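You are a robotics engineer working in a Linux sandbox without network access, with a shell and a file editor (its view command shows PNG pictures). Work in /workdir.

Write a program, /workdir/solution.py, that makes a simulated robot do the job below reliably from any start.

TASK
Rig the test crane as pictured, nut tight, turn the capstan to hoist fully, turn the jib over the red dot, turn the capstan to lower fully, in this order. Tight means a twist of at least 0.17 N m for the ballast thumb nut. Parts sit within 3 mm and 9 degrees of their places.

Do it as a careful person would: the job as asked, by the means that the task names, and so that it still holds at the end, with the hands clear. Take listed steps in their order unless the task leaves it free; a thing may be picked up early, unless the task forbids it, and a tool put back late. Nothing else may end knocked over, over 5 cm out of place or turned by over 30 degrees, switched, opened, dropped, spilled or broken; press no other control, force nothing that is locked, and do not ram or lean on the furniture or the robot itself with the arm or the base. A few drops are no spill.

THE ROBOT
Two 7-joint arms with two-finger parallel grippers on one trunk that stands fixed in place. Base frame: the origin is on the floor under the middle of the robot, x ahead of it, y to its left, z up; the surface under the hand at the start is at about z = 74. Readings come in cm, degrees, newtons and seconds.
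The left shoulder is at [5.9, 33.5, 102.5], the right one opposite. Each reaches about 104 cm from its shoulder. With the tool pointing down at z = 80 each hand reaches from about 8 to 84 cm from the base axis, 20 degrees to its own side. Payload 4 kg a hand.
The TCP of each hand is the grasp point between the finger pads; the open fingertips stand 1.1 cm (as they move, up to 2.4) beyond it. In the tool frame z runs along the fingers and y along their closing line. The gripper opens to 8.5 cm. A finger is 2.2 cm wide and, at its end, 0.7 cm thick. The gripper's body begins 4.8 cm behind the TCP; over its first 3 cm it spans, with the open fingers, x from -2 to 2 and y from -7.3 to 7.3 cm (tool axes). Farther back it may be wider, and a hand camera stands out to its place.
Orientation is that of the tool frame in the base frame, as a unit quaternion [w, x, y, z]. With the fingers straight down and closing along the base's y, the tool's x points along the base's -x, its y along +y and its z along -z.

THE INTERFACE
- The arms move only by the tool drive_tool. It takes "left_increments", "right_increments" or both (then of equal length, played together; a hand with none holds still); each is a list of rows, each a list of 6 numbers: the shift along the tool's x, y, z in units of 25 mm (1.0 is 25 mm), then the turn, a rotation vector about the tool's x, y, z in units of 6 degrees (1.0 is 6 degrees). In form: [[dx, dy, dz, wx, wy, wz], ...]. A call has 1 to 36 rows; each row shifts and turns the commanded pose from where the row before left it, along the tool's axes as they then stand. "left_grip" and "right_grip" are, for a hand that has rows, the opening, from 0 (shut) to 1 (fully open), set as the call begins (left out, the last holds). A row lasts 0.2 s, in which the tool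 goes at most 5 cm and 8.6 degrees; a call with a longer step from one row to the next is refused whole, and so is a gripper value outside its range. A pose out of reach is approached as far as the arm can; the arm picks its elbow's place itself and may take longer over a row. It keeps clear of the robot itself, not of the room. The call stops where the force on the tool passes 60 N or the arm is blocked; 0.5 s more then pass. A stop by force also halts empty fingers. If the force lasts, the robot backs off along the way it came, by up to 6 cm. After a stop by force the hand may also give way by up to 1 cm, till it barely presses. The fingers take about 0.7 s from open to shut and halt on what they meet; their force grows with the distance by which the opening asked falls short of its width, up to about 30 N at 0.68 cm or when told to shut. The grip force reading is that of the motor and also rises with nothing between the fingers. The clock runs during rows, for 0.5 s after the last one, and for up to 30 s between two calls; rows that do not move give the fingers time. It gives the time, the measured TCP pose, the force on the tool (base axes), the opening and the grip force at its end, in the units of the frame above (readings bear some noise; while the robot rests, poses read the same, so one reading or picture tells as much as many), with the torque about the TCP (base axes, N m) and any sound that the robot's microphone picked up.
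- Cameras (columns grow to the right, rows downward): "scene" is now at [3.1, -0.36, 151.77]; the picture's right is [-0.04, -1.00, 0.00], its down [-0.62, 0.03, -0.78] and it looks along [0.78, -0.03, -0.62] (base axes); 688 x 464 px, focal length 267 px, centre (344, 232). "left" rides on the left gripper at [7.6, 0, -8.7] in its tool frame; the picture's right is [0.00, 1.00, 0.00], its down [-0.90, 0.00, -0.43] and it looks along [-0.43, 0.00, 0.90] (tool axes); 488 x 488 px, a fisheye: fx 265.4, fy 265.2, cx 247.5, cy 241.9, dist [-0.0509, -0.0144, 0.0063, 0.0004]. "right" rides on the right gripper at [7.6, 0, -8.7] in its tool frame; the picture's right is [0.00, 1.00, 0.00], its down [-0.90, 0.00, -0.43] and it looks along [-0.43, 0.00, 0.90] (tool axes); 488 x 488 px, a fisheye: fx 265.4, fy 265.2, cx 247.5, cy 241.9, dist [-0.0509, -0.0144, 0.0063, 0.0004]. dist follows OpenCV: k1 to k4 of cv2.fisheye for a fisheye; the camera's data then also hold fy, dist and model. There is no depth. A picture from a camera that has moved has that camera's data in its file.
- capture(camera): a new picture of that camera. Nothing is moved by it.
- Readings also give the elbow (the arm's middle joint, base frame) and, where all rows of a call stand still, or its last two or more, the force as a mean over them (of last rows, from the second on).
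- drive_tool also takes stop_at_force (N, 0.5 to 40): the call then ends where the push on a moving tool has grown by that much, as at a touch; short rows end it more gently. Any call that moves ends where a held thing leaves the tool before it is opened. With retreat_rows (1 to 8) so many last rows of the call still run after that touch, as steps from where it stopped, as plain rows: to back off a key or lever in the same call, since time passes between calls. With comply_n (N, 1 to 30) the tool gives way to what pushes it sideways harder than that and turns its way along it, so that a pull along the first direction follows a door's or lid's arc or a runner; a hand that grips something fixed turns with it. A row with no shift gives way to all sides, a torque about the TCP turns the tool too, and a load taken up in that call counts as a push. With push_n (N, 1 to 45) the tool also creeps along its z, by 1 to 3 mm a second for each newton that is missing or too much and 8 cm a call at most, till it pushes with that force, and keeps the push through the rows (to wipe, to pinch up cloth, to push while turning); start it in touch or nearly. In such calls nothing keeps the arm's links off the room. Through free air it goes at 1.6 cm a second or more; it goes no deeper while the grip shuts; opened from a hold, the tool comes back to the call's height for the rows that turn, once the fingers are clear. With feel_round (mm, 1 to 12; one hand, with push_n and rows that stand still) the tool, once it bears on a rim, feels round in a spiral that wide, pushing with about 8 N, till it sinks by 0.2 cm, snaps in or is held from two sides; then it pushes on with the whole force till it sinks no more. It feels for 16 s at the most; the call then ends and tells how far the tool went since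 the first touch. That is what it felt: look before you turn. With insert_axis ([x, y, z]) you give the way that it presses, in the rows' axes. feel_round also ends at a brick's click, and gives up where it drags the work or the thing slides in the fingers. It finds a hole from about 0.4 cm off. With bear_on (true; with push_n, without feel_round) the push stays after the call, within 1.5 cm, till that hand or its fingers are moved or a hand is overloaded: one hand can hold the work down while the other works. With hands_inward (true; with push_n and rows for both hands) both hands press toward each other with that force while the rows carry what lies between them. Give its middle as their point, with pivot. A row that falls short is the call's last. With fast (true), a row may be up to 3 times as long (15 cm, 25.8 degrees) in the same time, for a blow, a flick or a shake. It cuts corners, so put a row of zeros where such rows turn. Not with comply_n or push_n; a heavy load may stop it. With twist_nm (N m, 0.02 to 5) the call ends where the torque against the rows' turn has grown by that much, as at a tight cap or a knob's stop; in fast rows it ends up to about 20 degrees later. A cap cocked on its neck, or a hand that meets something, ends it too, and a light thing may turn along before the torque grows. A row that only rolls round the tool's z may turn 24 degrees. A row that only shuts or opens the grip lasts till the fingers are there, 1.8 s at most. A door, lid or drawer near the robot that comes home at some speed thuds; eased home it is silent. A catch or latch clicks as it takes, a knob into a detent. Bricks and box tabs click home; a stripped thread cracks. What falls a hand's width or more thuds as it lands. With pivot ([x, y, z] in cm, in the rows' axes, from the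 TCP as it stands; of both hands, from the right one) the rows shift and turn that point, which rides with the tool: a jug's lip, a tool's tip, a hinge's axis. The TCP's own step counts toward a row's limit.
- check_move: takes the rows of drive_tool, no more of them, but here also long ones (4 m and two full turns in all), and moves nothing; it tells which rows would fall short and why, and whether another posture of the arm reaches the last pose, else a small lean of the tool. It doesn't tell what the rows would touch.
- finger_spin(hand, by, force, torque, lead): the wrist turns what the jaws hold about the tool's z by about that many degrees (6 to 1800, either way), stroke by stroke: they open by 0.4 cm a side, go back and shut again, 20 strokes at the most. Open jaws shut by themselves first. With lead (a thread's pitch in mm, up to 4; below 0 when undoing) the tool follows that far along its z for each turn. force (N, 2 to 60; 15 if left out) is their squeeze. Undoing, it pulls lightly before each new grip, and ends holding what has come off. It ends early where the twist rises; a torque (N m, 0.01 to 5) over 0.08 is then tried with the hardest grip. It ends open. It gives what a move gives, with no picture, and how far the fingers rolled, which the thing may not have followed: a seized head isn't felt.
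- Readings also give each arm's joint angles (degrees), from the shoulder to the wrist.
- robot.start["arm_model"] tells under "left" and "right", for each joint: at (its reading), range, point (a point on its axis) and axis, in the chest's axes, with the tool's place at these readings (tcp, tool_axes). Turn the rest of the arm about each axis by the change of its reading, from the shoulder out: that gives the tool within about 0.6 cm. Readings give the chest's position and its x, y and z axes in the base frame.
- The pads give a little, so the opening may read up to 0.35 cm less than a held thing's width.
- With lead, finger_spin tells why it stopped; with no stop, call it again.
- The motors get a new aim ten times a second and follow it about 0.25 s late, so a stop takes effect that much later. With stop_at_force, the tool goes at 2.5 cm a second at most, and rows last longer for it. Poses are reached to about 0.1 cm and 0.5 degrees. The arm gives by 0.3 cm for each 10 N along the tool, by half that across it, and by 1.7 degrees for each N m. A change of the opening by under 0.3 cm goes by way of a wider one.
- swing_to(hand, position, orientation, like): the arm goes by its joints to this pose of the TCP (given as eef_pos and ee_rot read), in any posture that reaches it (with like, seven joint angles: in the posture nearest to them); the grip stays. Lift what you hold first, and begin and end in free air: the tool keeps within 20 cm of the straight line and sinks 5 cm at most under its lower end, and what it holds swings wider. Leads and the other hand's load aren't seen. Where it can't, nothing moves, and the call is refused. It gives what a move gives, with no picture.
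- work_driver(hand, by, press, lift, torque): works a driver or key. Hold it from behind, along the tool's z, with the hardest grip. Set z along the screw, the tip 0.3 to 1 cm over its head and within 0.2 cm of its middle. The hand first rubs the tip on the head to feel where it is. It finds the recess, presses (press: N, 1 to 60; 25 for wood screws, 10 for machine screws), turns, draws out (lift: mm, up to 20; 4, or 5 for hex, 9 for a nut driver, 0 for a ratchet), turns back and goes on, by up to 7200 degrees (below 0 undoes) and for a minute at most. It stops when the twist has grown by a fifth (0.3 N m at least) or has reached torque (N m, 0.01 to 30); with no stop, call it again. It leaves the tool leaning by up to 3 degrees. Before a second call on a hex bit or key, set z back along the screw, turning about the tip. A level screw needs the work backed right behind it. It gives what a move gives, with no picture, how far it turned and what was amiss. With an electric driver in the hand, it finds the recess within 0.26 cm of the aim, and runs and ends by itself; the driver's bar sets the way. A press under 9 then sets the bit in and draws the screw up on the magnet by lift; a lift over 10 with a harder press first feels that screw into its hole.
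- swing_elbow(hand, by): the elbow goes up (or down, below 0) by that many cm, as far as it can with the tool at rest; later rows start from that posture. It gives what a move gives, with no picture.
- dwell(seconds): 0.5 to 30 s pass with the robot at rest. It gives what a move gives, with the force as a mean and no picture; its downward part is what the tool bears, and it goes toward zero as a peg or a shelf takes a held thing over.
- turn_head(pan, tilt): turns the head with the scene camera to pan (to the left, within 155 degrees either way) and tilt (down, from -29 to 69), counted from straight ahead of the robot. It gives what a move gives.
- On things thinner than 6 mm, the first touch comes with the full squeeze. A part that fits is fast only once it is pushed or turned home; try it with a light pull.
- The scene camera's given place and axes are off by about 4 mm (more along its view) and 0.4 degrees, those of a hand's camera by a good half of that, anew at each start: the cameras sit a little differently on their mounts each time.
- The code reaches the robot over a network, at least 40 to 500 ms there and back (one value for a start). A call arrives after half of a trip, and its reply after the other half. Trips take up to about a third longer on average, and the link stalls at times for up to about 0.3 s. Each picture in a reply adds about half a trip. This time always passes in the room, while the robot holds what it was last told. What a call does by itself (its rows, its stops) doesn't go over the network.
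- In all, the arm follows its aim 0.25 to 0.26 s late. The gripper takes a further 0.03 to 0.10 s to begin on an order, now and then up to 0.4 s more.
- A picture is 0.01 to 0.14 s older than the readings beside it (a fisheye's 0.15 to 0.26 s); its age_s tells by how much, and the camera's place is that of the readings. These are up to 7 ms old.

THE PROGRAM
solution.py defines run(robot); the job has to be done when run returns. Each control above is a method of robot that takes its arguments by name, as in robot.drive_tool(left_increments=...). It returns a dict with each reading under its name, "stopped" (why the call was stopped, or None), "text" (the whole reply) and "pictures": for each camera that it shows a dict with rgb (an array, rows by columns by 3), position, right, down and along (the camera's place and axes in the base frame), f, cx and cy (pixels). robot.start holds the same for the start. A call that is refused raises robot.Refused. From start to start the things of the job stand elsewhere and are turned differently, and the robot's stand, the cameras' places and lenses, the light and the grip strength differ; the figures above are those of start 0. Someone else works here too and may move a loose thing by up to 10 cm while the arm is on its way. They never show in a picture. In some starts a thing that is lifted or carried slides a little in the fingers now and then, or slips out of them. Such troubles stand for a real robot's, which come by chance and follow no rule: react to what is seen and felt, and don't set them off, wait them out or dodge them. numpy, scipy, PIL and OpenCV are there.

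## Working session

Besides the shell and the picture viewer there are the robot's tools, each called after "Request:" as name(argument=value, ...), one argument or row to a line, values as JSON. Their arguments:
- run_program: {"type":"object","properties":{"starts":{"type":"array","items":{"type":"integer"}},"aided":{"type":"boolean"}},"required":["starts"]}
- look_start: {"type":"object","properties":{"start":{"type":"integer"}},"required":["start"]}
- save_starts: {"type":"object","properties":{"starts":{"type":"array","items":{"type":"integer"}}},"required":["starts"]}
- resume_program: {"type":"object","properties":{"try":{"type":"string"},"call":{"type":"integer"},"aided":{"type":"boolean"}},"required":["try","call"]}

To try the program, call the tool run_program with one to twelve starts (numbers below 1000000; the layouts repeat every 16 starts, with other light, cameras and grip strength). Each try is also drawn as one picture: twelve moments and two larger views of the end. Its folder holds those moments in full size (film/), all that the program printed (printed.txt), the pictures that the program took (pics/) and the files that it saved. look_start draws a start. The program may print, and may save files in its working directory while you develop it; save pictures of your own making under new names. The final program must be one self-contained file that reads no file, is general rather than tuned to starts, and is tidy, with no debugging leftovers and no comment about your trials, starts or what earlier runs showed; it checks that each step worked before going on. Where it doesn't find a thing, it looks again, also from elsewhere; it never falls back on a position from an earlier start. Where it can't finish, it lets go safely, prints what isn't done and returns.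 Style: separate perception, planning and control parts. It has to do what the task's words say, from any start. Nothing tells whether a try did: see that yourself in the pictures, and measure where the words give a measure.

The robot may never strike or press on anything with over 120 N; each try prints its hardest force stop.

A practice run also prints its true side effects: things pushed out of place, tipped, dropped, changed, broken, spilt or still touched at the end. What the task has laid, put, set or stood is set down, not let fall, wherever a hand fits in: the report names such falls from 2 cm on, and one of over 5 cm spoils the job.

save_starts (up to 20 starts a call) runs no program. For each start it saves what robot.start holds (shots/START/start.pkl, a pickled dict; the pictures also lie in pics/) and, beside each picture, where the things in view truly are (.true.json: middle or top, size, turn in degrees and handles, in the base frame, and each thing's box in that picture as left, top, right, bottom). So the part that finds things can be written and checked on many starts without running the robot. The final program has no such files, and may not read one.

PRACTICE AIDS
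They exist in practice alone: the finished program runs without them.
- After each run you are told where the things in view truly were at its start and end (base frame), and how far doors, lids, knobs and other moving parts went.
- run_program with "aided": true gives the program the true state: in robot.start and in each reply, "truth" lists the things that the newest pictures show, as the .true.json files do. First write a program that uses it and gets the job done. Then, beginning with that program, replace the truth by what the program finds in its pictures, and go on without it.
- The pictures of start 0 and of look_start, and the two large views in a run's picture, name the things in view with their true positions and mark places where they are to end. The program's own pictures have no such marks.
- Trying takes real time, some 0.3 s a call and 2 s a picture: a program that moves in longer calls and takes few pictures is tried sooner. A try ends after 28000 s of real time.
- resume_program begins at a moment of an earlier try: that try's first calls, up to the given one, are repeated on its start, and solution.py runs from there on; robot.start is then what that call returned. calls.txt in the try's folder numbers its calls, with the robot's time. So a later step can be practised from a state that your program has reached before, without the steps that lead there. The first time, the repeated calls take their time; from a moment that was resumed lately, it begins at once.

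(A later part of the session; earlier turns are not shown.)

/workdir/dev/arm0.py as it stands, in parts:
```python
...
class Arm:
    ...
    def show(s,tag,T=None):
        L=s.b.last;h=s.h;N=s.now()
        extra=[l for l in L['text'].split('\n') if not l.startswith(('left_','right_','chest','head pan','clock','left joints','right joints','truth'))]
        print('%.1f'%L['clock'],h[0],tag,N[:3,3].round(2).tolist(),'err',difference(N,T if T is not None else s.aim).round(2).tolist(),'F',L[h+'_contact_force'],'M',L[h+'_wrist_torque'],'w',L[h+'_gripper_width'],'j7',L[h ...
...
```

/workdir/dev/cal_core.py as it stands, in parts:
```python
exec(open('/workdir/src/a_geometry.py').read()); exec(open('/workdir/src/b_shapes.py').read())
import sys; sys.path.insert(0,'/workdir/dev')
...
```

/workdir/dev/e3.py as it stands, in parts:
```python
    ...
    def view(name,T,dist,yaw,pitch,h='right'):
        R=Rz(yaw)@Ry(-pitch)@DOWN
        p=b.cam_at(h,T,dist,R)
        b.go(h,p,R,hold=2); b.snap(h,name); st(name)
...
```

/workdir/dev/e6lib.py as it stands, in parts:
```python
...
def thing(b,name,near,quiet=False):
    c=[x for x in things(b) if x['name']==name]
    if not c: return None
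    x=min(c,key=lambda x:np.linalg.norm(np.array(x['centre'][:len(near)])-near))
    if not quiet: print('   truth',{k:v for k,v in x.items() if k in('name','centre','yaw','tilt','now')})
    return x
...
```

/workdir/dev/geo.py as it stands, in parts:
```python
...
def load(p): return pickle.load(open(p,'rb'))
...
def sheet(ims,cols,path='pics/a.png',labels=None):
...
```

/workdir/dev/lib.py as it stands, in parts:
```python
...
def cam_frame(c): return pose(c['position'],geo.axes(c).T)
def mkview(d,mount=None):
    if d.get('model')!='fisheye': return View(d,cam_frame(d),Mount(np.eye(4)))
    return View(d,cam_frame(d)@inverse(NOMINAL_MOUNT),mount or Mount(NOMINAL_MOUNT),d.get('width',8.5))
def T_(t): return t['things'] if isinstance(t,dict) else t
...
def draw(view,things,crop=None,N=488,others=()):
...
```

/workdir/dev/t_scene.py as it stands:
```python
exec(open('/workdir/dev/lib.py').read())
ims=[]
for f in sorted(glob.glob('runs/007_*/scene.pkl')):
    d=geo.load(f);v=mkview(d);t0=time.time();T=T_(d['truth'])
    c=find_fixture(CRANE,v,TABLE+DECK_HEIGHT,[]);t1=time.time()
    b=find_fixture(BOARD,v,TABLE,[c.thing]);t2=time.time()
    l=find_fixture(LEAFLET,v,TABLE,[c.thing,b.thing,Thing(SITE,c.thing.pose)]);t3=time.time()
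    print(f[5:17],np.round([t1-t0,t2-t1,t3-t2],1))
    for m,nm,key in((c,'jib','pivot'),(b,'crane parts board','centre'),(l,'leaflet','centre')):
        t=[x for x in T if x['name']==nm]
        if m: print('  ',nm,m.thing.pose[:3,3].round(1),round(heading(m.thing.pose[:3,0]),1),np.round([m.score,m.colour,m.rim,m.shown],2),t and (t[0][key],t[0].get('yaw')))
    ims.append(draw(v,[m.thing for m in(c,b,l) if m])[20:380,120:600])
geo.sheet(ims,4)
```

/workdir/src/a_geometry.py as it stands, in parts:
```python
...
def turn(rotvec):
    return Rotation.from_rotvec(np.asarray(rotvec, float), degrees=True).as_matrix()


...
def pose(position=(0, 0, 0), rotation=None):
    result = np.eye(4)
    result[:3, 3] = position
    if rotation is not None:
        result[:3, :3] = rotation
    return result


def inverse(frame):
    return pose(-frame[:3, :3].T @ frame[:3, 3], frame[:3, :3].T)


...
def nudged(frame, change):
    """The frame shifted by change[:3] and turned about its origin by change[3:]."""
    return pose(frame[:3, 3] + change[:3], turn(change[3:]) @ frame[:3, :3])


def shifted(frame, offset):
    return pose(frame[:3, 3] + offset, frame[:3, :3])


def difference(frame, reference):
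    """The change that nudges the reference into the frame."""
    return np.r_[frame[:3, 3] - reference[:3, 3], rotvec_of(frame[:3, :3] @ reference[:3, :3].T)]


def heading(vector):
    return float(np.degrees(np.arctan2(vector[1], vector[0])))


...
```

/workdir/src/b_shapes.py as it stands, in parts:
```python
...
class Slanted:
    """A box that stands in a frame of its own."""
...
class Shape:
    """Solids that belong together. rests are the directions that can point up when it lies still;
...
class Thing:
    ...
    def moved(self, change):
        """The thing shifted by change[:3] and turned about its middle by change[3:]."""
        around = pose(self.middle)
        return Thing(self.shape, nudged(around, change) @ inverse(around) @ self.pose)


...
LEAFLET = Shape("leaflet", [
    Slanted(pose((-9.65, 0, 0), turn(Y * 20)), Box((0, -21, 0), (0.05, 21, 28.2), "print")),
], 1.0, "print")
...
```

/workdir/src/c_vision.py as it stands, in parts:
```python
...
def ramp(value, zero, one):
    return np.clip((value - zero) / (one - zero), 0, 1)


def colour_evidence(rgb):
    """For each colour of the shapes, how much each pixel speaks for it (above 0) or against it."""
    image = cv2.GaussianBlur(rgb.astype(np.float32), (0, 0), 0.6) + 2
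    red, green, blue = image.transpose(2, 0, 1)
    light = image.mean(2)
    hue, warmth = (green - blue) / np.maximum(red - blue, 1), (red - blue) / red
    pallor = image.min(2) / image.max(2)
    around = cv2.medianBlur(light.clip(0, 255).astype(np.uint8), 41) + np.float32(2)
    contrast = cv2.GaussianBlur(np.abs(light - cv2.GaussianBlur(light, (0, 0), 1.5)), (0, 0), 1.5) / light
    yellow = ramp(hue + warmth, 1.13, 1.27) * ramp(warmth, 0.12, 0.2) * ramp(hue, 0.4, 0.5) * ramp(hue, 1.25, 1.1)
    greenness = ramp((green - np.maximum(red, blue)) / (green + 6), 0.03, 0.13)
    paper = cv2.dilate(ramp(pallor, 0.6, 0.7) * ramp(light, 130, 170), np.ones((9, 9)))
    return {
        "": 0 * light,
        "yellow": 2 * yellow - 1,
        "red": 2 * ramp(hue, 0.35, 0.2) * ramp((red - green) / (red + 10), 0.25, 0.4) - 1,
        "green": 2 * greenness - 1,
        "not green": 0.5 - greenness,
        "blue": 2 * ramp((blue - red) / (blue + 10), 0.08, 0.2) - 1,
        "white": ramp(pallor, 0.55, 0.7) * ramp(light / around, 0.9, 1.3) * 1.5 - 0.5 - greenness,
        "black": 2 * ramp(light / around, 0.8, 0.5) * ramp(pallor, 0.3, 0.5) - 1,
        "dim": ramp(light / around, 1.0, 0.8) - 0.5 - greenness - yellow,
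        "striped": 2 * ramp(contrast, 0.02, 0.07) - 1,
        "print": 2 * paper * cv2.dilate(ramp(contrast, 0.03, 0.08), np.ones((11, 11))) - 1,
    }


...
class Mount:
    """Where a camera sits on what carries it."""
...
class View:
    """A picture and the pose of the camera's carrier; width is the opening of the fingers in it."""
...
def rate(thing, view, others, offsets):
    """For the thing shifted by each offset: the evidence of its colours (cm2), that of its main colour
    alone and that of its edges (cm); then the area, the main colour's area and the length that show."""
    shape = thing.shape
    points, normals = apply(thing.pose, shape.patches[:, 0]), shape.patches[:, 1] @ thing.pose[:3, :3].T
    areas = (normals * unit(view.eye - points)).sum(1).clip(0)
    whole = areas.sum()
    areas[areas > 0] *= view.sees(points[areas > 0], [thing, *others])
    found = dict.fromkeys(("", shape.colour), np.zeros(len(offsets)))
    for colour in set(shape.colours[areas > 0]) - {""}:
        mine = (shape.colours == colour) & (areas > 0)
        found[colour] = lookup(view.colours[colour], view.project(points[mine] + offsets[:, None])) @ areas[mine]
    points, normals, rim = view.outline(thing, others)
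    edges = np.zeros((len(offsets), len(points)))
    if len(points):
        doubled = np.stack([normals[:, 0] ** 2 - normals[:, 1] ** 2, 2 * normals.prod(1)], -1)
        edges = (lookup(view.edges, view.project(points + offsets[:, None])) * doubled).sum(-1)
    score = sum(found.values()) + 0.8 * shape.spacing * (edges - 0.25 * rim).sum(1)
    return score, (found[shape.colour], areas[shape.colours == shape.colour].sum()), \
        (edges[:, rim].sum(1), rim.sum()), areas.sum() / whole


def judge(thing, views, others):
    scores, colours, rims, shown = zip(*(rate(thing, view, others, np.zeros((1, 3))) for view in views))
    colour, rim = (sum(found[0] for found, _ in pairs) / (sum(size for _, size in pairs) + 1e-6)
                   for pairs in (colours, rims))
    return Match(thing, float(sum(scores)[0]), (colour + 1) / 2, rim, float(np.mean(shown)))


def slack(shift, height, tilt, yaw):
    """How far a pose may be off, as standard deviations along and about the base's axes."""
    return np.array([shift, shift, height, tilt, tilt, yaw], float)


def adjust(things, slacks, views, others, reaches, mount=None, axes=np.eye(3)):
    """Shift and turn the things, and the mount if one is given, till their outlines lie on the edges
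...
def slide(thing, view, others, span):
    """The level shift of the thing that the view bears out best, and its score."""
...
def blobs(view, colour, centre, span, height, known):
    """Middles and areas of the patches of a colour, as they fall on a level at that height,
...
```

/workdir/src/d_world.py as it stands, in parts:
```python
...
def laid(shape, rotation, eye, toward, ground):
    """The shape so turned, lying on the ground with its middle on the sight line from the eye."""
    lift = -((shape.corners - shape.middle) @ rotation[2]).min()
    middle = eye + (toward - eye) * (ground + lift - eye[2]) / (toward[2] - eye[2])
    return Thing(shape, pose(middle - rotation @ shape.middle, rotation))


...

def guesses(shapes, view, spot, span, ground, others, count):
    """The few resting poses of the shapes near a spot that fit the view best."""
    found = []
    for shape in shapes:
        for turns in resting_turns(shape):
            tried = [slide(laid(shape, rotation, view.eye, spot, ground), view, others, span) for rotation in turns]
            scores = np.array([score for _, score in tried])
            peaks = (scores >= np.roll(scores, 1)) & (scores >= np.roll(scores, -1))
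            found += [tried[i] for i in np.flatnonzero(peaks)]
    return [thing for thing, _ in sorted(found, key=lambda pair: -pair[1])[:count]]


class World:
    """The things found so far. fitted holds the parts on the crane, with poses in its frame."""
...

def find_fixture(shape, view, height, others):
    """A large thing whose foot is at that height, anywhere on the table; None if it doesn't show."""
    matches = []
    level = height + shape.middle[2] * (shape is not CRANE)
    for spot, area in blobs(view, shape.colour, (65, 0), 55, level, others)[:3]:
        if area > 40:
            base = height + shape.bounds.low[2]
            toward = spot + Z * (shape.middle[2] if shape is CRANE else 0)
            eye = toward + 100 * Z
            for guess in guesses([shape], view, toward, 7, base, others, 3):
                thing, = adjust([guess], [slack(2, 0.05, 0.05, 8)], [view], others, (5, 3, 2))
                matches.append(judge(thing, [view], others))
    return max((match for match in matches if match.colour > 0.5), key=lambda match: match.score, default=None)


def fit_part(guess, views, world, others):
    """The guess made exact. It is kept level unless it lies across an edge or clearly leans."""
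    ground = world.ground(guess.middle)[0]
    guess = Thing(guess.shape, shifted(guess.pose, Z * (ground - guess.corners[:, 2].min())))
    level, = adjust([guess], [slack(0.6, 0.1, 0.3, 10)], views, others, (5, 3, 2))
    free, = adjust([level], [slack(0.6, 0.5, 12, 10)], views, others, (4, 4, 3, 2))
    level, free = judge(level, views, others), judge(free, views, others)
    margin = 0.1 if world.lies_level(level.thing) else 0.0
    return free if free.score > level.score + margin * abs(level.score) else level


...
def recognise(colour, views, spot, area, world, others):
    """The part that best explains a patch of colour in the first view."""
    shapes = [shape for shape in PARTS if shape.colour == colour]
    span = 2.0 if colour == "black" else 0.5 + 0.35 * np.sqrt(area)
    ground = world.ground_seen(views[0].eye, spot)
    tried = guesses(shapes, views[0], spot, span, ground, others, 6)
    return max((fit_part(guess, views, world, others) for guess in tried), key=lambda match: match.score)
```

```bash
cd /workdir; python3 - <<'E'
import re
s=open('src/c_vision.py').read()
s=s.replace('''    paper = cv2.dilate(ramp(pallor, 0.6, 0.7) * ramp(light, 130, 170), np.ones((9, 9)))
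''','''    blueness = (blue - red) / (blue + 10)
    cast = np.median(blueness[(pallor > 0.6) & (light > 20) & (light < 240)])
    paper = cv2.dilate(ramp(pallor, 0.6, 0.7) * ramp(light, 110, 150), np.ones((3, 3)))
''')
s=s.replace('''2 * ramp((blue - red) / (blue + 10), 0.08, 0.2) - 1''','''2 * ramp(blueness - cast, 0.22, 0.33) - 1''')
s=s.replace('''2 * paper * cv2.dilate(ramp(contrast, 0.03, 0.08), np.ones((11, 11))) - 1''','''1.5 * paper * cv2.dilate(ramp(contrast, 0.03, 0.08), np.ones((15, 15))) - 0.5''')
s=s.replace("0.8 * shape.spacing * (edges","0.3 * shape.radius * shape.spacing * (edges")
open('src/c_vision.py','w').write(s)
s=open('src/b_shapes.py').read()
s=s.replace("(0.05, 21, 28.2)","(0.05, 21, 30.0)")
open('src/b_shapes.py','w').write(s)
s=open('src/d_world.py').read()
a=s.index('def find_fixture');b=s.index('def fit_part')
s=s[:a]+'''def refind(thing, views, others, span, swing):
    """A large level thing, looked for within a span of its pose and within a swing of its heading."""
    turned = [thing.moved(np.r_[0, 0, 0, 0, 0, yaw]) for yaw in np.arange(-swing, swing + 0.1, 2.0)]
    best, _ = max((slide(guess, views[0], others, span) for guess in turned), key=lambda pair: pair[1])
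    best, = adjust([best], [slack(1, 0.05, 0.05, 3)], views, others, (5, 3, 2))
    return judge(best, views, others)


def find_fixture(shape, view, height, others):
    """A large thing whose origin is at that height, anywhere on the table; None if it doesn't show."""
    matches = []
    coloured = shape.patches[shape.colours == shape.colour, 0].mean(0)
    for spot, area in blobs(view, shape.colour, (65, 0), 55, height + coloured[2], others)[:3]:
        if area > 40:
            for guess in guesses([shape], view, spot, 8, height + shape.bounds.low[2], others, 2, spot + 100 * Z):
                matches.append(refind(guess, [view], others, 3, 8))
    return max((match for match in matches if match.rim > 0.3), key=lambda match: match.score, default=None)


'''+s[b:]
s=s.replace("def guesses(shapes, view, spot, span, ground, others, count):","def guesses(shapes, view, spot, span, ground, others, count, eye):").replace("laid(shape, rotation, view.eye, spot, ground)","laid(shape, rotation, eye, spot, ground)").replace("ground, others, 6)","ground, others, 6, views[0].eye)")
open('src/d_world.py','w').write(s)
E
python3 dev/t_scene.py
```

```text
007_start10/ [4.6 3.7 3.1]
   jib [ 61.9 -17.9  80.7] -90.7 [421.18   0.99   0.66   0.89] ([62.5, -17.5, 80.7], None)
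   crane parts board [65.9 14.  74. ] -0.7 [509.53   0.88   0.63   1.  ] []
   leaflet [93.8 -4.  74. ] 0.3 [1.60767e+03 9.30000e-01 7.70000e-01 1.00000e+00] []
007_start11/ [4.1 2.2 4.6]
   jib [ 62.8 -27.6  80.7] -90.3 [460.05   0.98   0.7    0.9 ] ([62.5, -27.5, 80.7], None)
   crane parts board [66.6  4.6 74. ] 0.1 [721.08   0.91   0.89   1.  ] []
   leaflet [ 95.4 -10.7  74. ] 0.1 [1.68699e+03 9.60000e-01 7.70000e-01 1.00000e+00] []
007_start13/ [3.9 2.4 2.8]
   jib [ 63.3 -12.2  80.7] -90.0 [381.24   0.98   0.61   0.88] ([62.5, -12.5, 80.7], None)
   crane parts board [66.8 19.6 74. ] 0.5 [650.39   0.95   0.67   1.  ] []
   leaflet [94.6  4.  74. ] -1.7 [1.66396e+03 9.50000e-01 7.70000e-01 1.00000e+00] []
007_start4/s [4.3 3.7 2.9]
   jib [ 57.6 -22.9  80.7] -90.2 [453.02   1.     0.67   0.9 ] ([57.5, -22.5, 80.7], None)
   crane parts board [61.2  9.3 74. ] 0.3 [559.86   0.85   0.66   1.  ] []
   leaflet [91.1 -0.9 74. ] -2.1 [1.65334e+03 9.30000e-01 7.90000e-01 1.00000e+00] []
007_start7/s [4.  2.2 3.6]
   jib [ 62.  -11.5  80.7] -89.9 [447.37   0.99   0.69   0.88] ([62.5, -12.5, 80.7], None)
   crane parts board [66.  20.6 74. ] -0.2 [627.12   0.91   0.75   1.  ] []
   leaflet [95.9  6.8 74. ] -0.0 [1.72195e+03 9.50000e-01 8.20000e-01 1.00000e+00] []
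007_start8/s [3.5 2.1 3.9]
   jib [ 58.1 -12.2  80.7] -89.0 [462.3    0.99   0.7    0.89] ([57.5, -12.5, 80.7], None)
   crane parts board [61.6 19.8 74. ] 0.2 [560.32   0.89   0.59   1.  ] []
   leaflet [88.6  6.6 74. ] -0.0 [1.72819e+03 9.50000e-01 8.30000e-01 1.00000e+00] []
007_start9/s [4.  3.5 2.9]
   jib [ 58.  -17.9  80.7] -89.9 [473.39   1.     0.72   0.89] ([57.5, -17.5, 80.7], None)
   crane parts board [61.6 14.2 74. ] 0.2 [581.09   0.89   0.67   1.  ] []
   leaflet [89.2 -3.6 74. ] 2.1 [1.65139e+03 9.30000e-01 8.00000e-01 1.00000e+00] []
```

```bash
cd /workdir; cat > dev/t_cal.py <<'E'
exec(open('/workdir/dev/lib.py').read())
ims=[];store={}
for run in sorted(glob.glob('runs/007_*')):
    try: d=geo.load(run+'/scene.pkl')
    except: continue
    v=mkview(d);t0=time.time();T=T_(d['truth']);w=World()
    c=find_fixture(CRANE,v,TABLE+DECK_HEIGHT,[]).thing
    b=find_fixture(BOARD,v,TABLE,[c]).thing
    l=find_fixture(LEAFLET,v,TABLE,[c,b,Thing(SITE,c.pose)]).thing
    mr,ml=Mount(NOMINAL_MOUNT),Mount(NOMINAL_MOUNT)
    R=[mkview(geo.load(f'{run}/c{i}.pkl'),mr) for i in (2,0,1,3)]
    m=refind(c,R[:1],[],2,2);c=m.thing
    c,=adjust([c],[slack(.6,.15,.1,1)],R,[],(8,6,4,3,2,2),mr);m=judge(c,R,[])
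    print(run,'crane',c.pose[:3,3].round(2),round(heading(c.pose[:3,0]),2),np.round([m.colour,m.rim],2),[x for x in T if x['name']=='jib'][0]['pivot'],difference(mr.frame,NOMINAL_MOUNT).round(2))
    s,=adjust([Thing(SITE,c.pose)],[slack(.5,.3,.1,1)],R,[c],(5,3,2));print('   site',difference(s.pose,c.pose).round(2),round(judge(s,R,[c]).rim,2))
    Lv=[mkview(geo.load(f'{run}/s{i}.pkl'),ml) for i in (2,0,1,3,4,5)]
    b=refind(b,Lv[:1],[c],2,2).thing;l0=l;l=refind(l,[Lv[3]],[c],3,4).thing
    b,c2=adjust([b,c],[slack(.6,.1,.1,1),slack(.15,.15,.1,.2)],Lv,[],(8,6,4,3,2,2),ml)
    l,=adjust([l],[slack(1,.05,.05,2)],Lv,[c],(6,4,3))
    print('   board',b.pose[:3,3].round(2),round(heading(b.pose[:3,0]),2),round(judge(b,Lv,[c]).rim,2),difference(c2.pose,c.pose).round(2),difference(ml.frame,NOMINAL_MOUNT).round(2),'leaf',difference(l.pose,l0.pose).round(1),round(judge(l,Lv,[c]).rim,2))
    store[run]=(c.pose,s.pose,b.pose,l.pose,mr.frame,ml.frame)
    if len(ims)<12: ims+=[draw(x,[c,s,b,l],others=[c,s,b,l]) for x in (R[3],Lv[0],Lv[3])]
pickle.dump(store,open('dev/store.pkl','wb'))
geo.sheet(ims,4)
E
python3 dev/t_cal.py
```

```text
runs/007_start10 crane [ 62.39 -17.56  80.85] -90.22 [0.99 0.79] [62.5, -17.5, 80.7] [-0.01 -0.04  0.27 -0.05 -0.18  0.29]
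   site [ 0.08 -0.1   0.03  0.04  0.01  0.06] 0.82
   board [65.91 14.32 73.9 ] 0.18 0.73 [ 0.06 -0.04 -0.05 -0.15  0.01  0.32] [ 0.27  0.11 -0.35  0.02  0.01  0.09] leaf [-0.2  0.7  0.  -0.   0.   1.4] 0.85
runs/007_start11 crane [ 62.55 -27.44  80.7 ] -90.62 [1.   0.81] [62.5, -27.5, 80.7] [-0.22 -0.03  0.14 -0.35 -0.02  0.65]
   site [ 0.09 -0.08 -0.01  0.06  0.05  0.07] 0.85
   board [66.    4.41 73.79] 0.28 0.83 [-0.07 -0.06 -0.01 -0.09 -0.08  0.53] [ 0.12  0.18  0.07  0.04 -0.17 -0.1 ] leaf [-0.7  0.1  0.  -0.   0.   0.5] 0.77
runs/007_start13 crane [ 62.27 -12.6   80.45] -91.28 [0.99 0.77] [62.5, -12.5, 80.7] [-0.25 -0.01  0.24 -0.15  0.21  1.03]
   site [ 0.06 -0.04 -0.07  0.02  0.05  0.21] 0.84
   board [65.9  19.23 73.91] 0.22 0.72 [ 0.11 -0.02  0.24 -0.04  0.01  0.74] [ 0.15  0.11 -0.09  0.21  0.04 -0.4 ] leaf [-1.  -0.6  0.  -0.   0.   0. ] 0.84
runs/007_start4 crane [ 57.39 -22.57  80.36] -90.3 [1.   0.79] [57.5, -22.5, 80.7] [-0.07  0.33  0.39 -0.   -0.25  0.04]
   site [ 0.05 -0.1   0.01  0.07  0.04  0.04] 0.86
   board [60.87  9.37 73.87] 0.3 0.69 [ 0.02 -0.08  0.37 -0.08 -0.    0.33] [ 0.09  0.21 -0.13 -0.08 -0.33 -0.2 ] leaf [-1.9  0.5  0.  -0.   0.  -0.1] 0.85
runs/007_start7 crane [ 62.54 -12.35  80.79] -89.76 [0.99 0.77] [62.5, -12.5, 80.7] [-0.03  0.02  0.19 -0.45 -0.22 -0.44]
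   site [ 0.11 -0.08  0.06 -0.05  0.01  0.14] 0.84
   board [66.25 19.54 73.76] -0.12 0.84 [ 0.01 -0.02 -0.13 -0.05  0.03 -0.23] [-0.12 -0.02  0.03  0.1  -0.4  -0.06] leaf [-0.2 -1.   0.  -0.   0.   0.4] 0.82
runs/007_start8 crane [ 57.5  -12.36  80.49] -90.43 [0.99 0.77] [57.5, -12.5, 80.7] [-0.02  0.15  0.14 -0.29 -0.09  0.61]
   site [ 0.09 -0.07 -0.04  0.02  0.04  0.11] 0.87
   board [61.04 19.56 73.84] 0.11 0.67 [-0.06 -0.03  0.26 -0.09 -0.04  0.29] [ 0.2   0.09 -0.25  0.51  0.   -0.24] leaf [-1.9 -0.4  0.  -0.   0.  -0.4] 0.82
runs/007_start9 crane [ 57.38 -17.5   80.31] -90.48 [0.99 0.76] [57.5, -17.5, 80.7] [-0.02 -0.06  0.62 -0.08  0.2   0.36]
   site [ 0.07 -0.09 -0.02  0.04  0.01  0.16] 0.83
   board [60.58 14.48 73.96] 0.38 0.72 [-0.13 -0.08  0.37 -0.05 -0.03  0.39] [-0.17  0.19  0.38  0.05 -0.09 -0.39] leaf [-2.5  0.2  0.  -0.   0.   0.2] 0.82
```

View /workdir/pics/a.png

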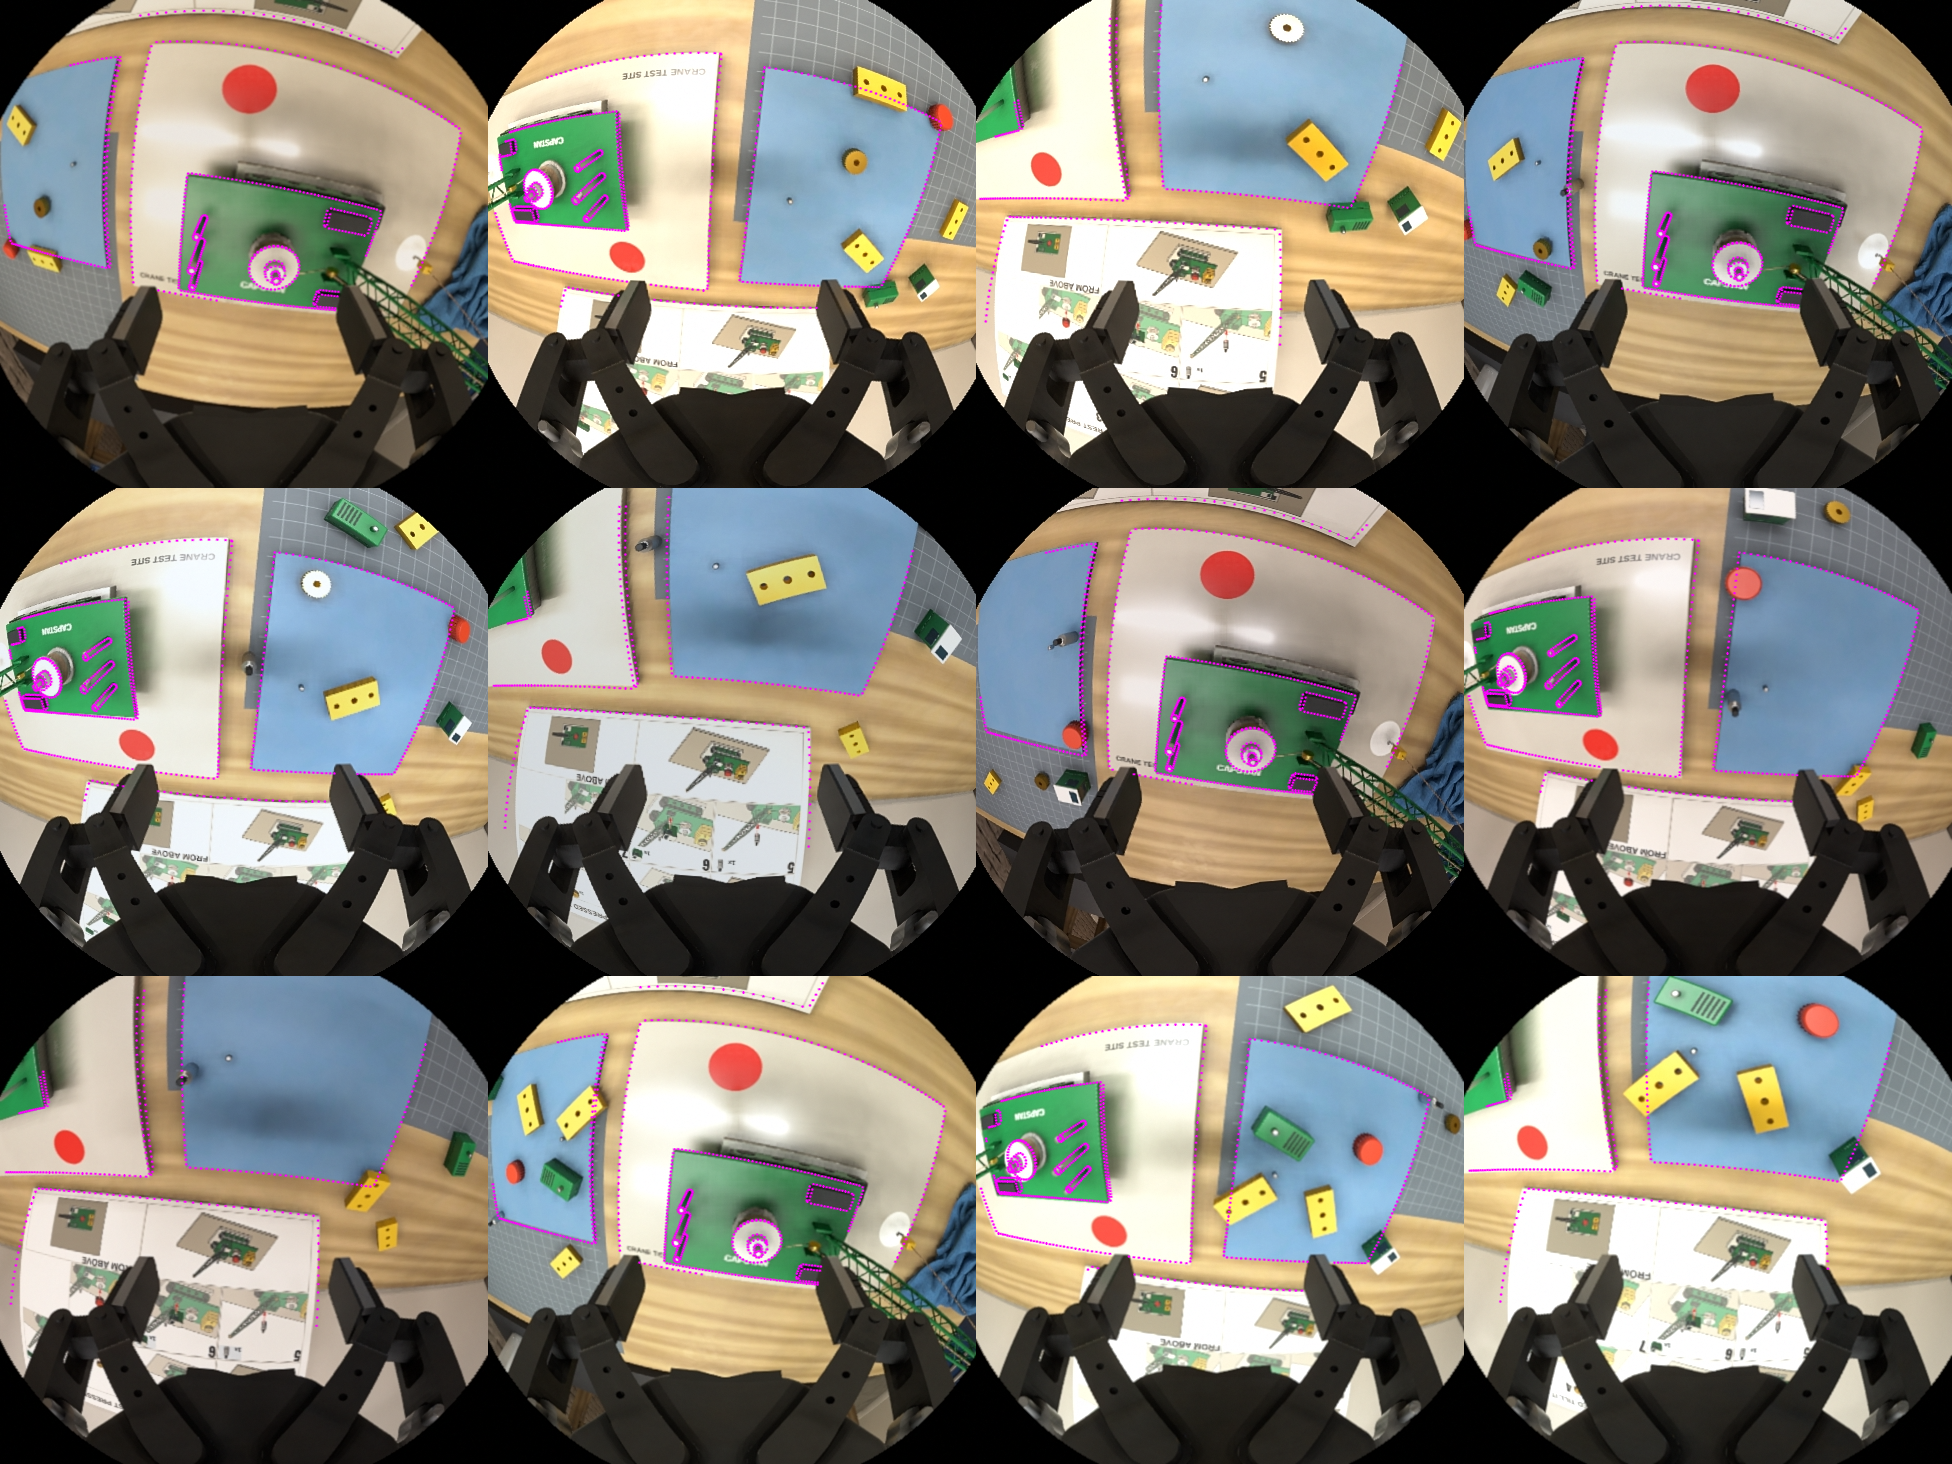

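```bash
cd /workdir; cat > dev/tmp.py <<'E'
exec(open('/workdir/dev/lib.py').read())
store=pickle.load(open('dev/store.pkl','rb'))
print([t for t in json.load(open('shots/4/pics/000_scene.true.json'))['things'] if t['name']=='leaflet'])
for run,(c,s,b,l,mr,ml) in store.items():
    sv=mkview(geo.load(run+'/scene.pkl'));C=Thing(CRANE,c)
    adjust([C,Thing(BOARD,b),Thing(SITE,s)],[slack(.01,.01,.01,.01)]*3,[sv],[],(5,3,2),sv.mount)
    Lv=[mkview(geo.load(f'{run}/s{i}.pkl'),Mount(ml)) for i in (2,3,4,5)]+[mkview(geo.load(f'{run}/c{i}.pkl'),Mount(mr)) for i in (2,3)]+[sv];res=[]
    for lean in(17,20,23):
      for W in(19.5,20,20.5,21):
        for L in(28.2,29,30):
          S=Shape('l',[Slanted(pose((-9.65,0,0),turn(Y*lean)),Box((0,-W,0),(.05,W,L),'print'))],1.,'print')
          t,=adjust([Thing(S,shifted(l,-.4*X))],[slack(2,.05,.05,5)],Lv,[C],(6,4,3))
          res.append((round(judge(t,Lv,[C]).rim,3),lean,W,L,t.pose[:2,3].round(1).tolist()))
    print(sorted(res)[::-1][:3])
    for mode in(0,1):
        m=Mount(NOMINAL_MOUNT);D=[geo.load(f'{run}/c{i}.pkl') for i in range(4)]
        off=np.mean([difference(d['tool'],cam_frame(d)@inverse(NOMINAL_MOUNT)) for d in D],0)
        R=[View(d,nudged(cam_frame(d)@inverse(NOMINAL_MOUNT),off*mode),m,8.5) for d in D]
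        p=[x for x in T_(D[2]['truth']) if x['name']=='jib'][0]['pivot'];T0=pose((p[0],p[1],80.68),turn(Z*-90))
        t,=adjust([Thing(CRANE,T0)],[slack(.6,.01,.01,1)],R,[],(8,6,4,3,2,2),m)
        print('   ',mode,difference(t.pose,T0).round(2),difference(m.frame,NOMINAL_MOUNT).round(2),off.round(2) if mode else '')
E
python3 dev/tmp.py
```

```text
[{'name': 'leaflet', 'centre': [88.7, -0.5, 87.3], 'size': [42.0, 19.3, 26.5], 'yaw': -93.0, 'tilt': 0, 'foot_top_z': [74.0, 100.5], 'box': [251, 88, 395, 193]}]
[(np.float64(0.831), 23, 21, 30, [93.6, -3.3]), (np.float64(0.821), 23, 21, 28.2, [93.6, -3.3]), (np.float64(0.809), 23, 20.5, 30, [93.5, -2.9])]
    0 [-0.11 -0.05  0.    0.    0.   -0.26] [-0.01 -0.05  0.44 -0.09 -0.16  0.34] 
    1 [-0.03  0.03  0.    0.    0.   -0.24] [ 0.   -0.07  0.4  -0.11 -0.19  0.23] [ 0.09  0.08 -0.05  0.03  0.03 -0.08]
[(np.float64(0.805), 23, 21, 30, [94.6, -10.7]), (np.float64(0.804), 23, 21, 28.2, [94.6, -10.7]), (np.float64(0.792), 23, 20.5, 30, [94.5, -10.2])]
    0 [ 0.05  0.06 -0.   -0.   -0.   -0.62] [-0.22 -0.03  0.15 -0.35 -0.    0.65] 
    1 [-0.04  0.02 -0.   -0.   -0.   -0.59] [-0.2  -0.06  0.09 -0.39 -0.07  0.55] [-0.07 -0.05 -0.07  0.05  0.07 -0.05]
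[(np.float64(0.819), 23, 21, 30, [93.5, 3.3]), (np.float64(0.788), 23, 21, 29, [93.5, 3.3]), (np.float64(0.785), 20, 21, 30, [93.5, 3.4])]
    0 [-0.24 -0.11 -0.    0.   -0.   -1.2 ] [-0.26 -0.02  0.01 -0.12  0.22  0.96] 
    1 [-0.11  0.   -0.    0.   -0.   -1.19] [-0.25 -0.02 -0.06 -0.14  0.18  0.97] [ 0.13  0.1  -0.07  0.06 -0.02  0.01]
[(np.float64(0.832), 23, 21, 30, [89.1, -0.5]), (np.float64(0.803), 23, 21, 28.2, [89.1, -0.5]), (np.float64(0.779), 23, 21, 29, [89.1, -0.5])]
    0 [-0.12 -0.08 -0.   -0.   -0.   -0.28] [-0.07  0.33  0.07  0.   -0.28  0.02] 
    1 [ 0.02 -0.02 -0.   -0.   -0.   -0.31] [-0.08  0.34  0.01  0.03 -0.25  0.  ] [ 0.12  0.07 -0.06 -0.03 -0.08 -0.05]
[(np.float64(0.842), 23, 21, 30, [95.6, 5.8]), (np.float64(0.832), 23, 21, 28.2, [95.6, 5.8]), (np.float64(0.787), 23, 20.5, 30, [95.5, 6.0])]
    0 [0.04 0.15 0.   0.   0.   0.22] [-0.04  0.    0.3  -0.52 -0.19 -0.41] 
    1 [-0.    0.07  0.    0.    0.    0.21] [-0.04  0.03  0.25 -0.48 -0.2  -0.32] [-0.05 -0.08 -0.05  0.   -0.03  0.09]
[(np.float64(0.81), 23, 21, 28.2, [86.5, 6.2]), (np.float64(0.804), 23, 21, 30, [86.5, 6.2]), (np.float64(0.774), 23, 20.5, 30, [86.5, 5.9])]
    0 [-0.    0.14 -0.    0.   -0.   -0.41] [-0.01  0.14 -0.04 -0.3  -0.15  0.58] 
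    1 [-0.06  0.02 -0.    0.   -0.   -0.39] [-0.01  0.13 -0.11 -0.32 -0.13  0.58] [-0.05 -0.11 -0.07 -0.03  0.03  0.02]
[(np.float64(0.817), 23, 20.5, 30, [86.4, -3.2]), (np.float64(0.805), 23, 21, 30, [86.5, -3.5]), (np.float64(0.791), 23, 21, 28.2, [86.6, -3.5])]
    0 [-0.08 -0.02 -0.   -0.   -0.    0.58] [-0.03 -0.21  0.28 -0.07  0.05 -0.66] 
    1 [ 0.03  0.02 -0.   -0.   -0.    0.71] [-0.02 -0.22  0.18 -0.03  0.02 -0.82] [ 0.1   0.04 -0.1   0.03 -0.04 -0.05]
```

```bash
cd /workdir; sed -i 's/for lean in(17,20,23)/for lean in(24,26,28,30)/; s/for W in(19.5,20,20.5,21)/for W in(21,)/; s/for L in(28.2,29,30)/for L in(29,29.7,30.4)/; s/for mode in(0,1)/for mode in()/' dev/tmp.py; python3 dev/tmp.py
```

```text
[{'name': 'leaflet', 'centre': [88.7, -0.5, 87.3], 'size': [42.0, 19.3, 26.5], 'yaw': -93.0, 'tilt': 0, 'foot_top_z': [74.0, 100.5], 'box': [251, 88, 395, 193]}]
[(np.float64(0.887), 28, 21, 30.4, [93.5, -3.3]), (np.float64(0.872), 28, 21, 29, [93.4, -3.3]), (np.float64(0.871), 28, 21, 29.7, [93.4, -3.2])]
[(np.float64(0.871), 28, 21, 30.4, [94.6, -10.6]), (np.float64(0.868), 30, 21, 30.4, [94.5, -10.8]), (np.float64(0.849), 26, 21, 30.4, [94.6, -10.6])]
[(np.float64(0.871), 30, 21, 29.7, [93.2, 3.2]), (np.float64(0.865), 28, 21, 29.7, [93.4, 3.3]), (np.float64(0.843), 26, 21, 29.7, [93.4, 3.3])]
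[(np.float64(0.881), 30, 21, 29.7, [88.8, -0.6]), (np.float64(0.88), 28, 21, 30.4, [88.9, -0.6]), (np.float64(0.878), 30, 21, 30.4, [88.8, -0.7])]
[(np.float64(0.897), 26, 21, 30.4, [95.6, 5.7]), (np.float64(0.895), 28, 21, 30.4, [95.5, 5.7]), (np.float64(0.881), 24, 21, 30.4, [95.6, 5.7])]
[(np.float64(0.887), 30, 21, 29, [86.3, 6.1]), (np.float64(0.886), 30, 21, 30.4, [86.3, 6.1]), (np.float64(0.883), 28, 21, 30.4, [86.4, 6.1])]
[(np.float64(0.898), 30, 21, 29.7, [86.3, -3.6]), (np.float64(0.874), 28, 21, 29.7, [86.4, -3.5]), (np.float64(0.864), 30, 21, 29, [86.4, -3.6])]
```

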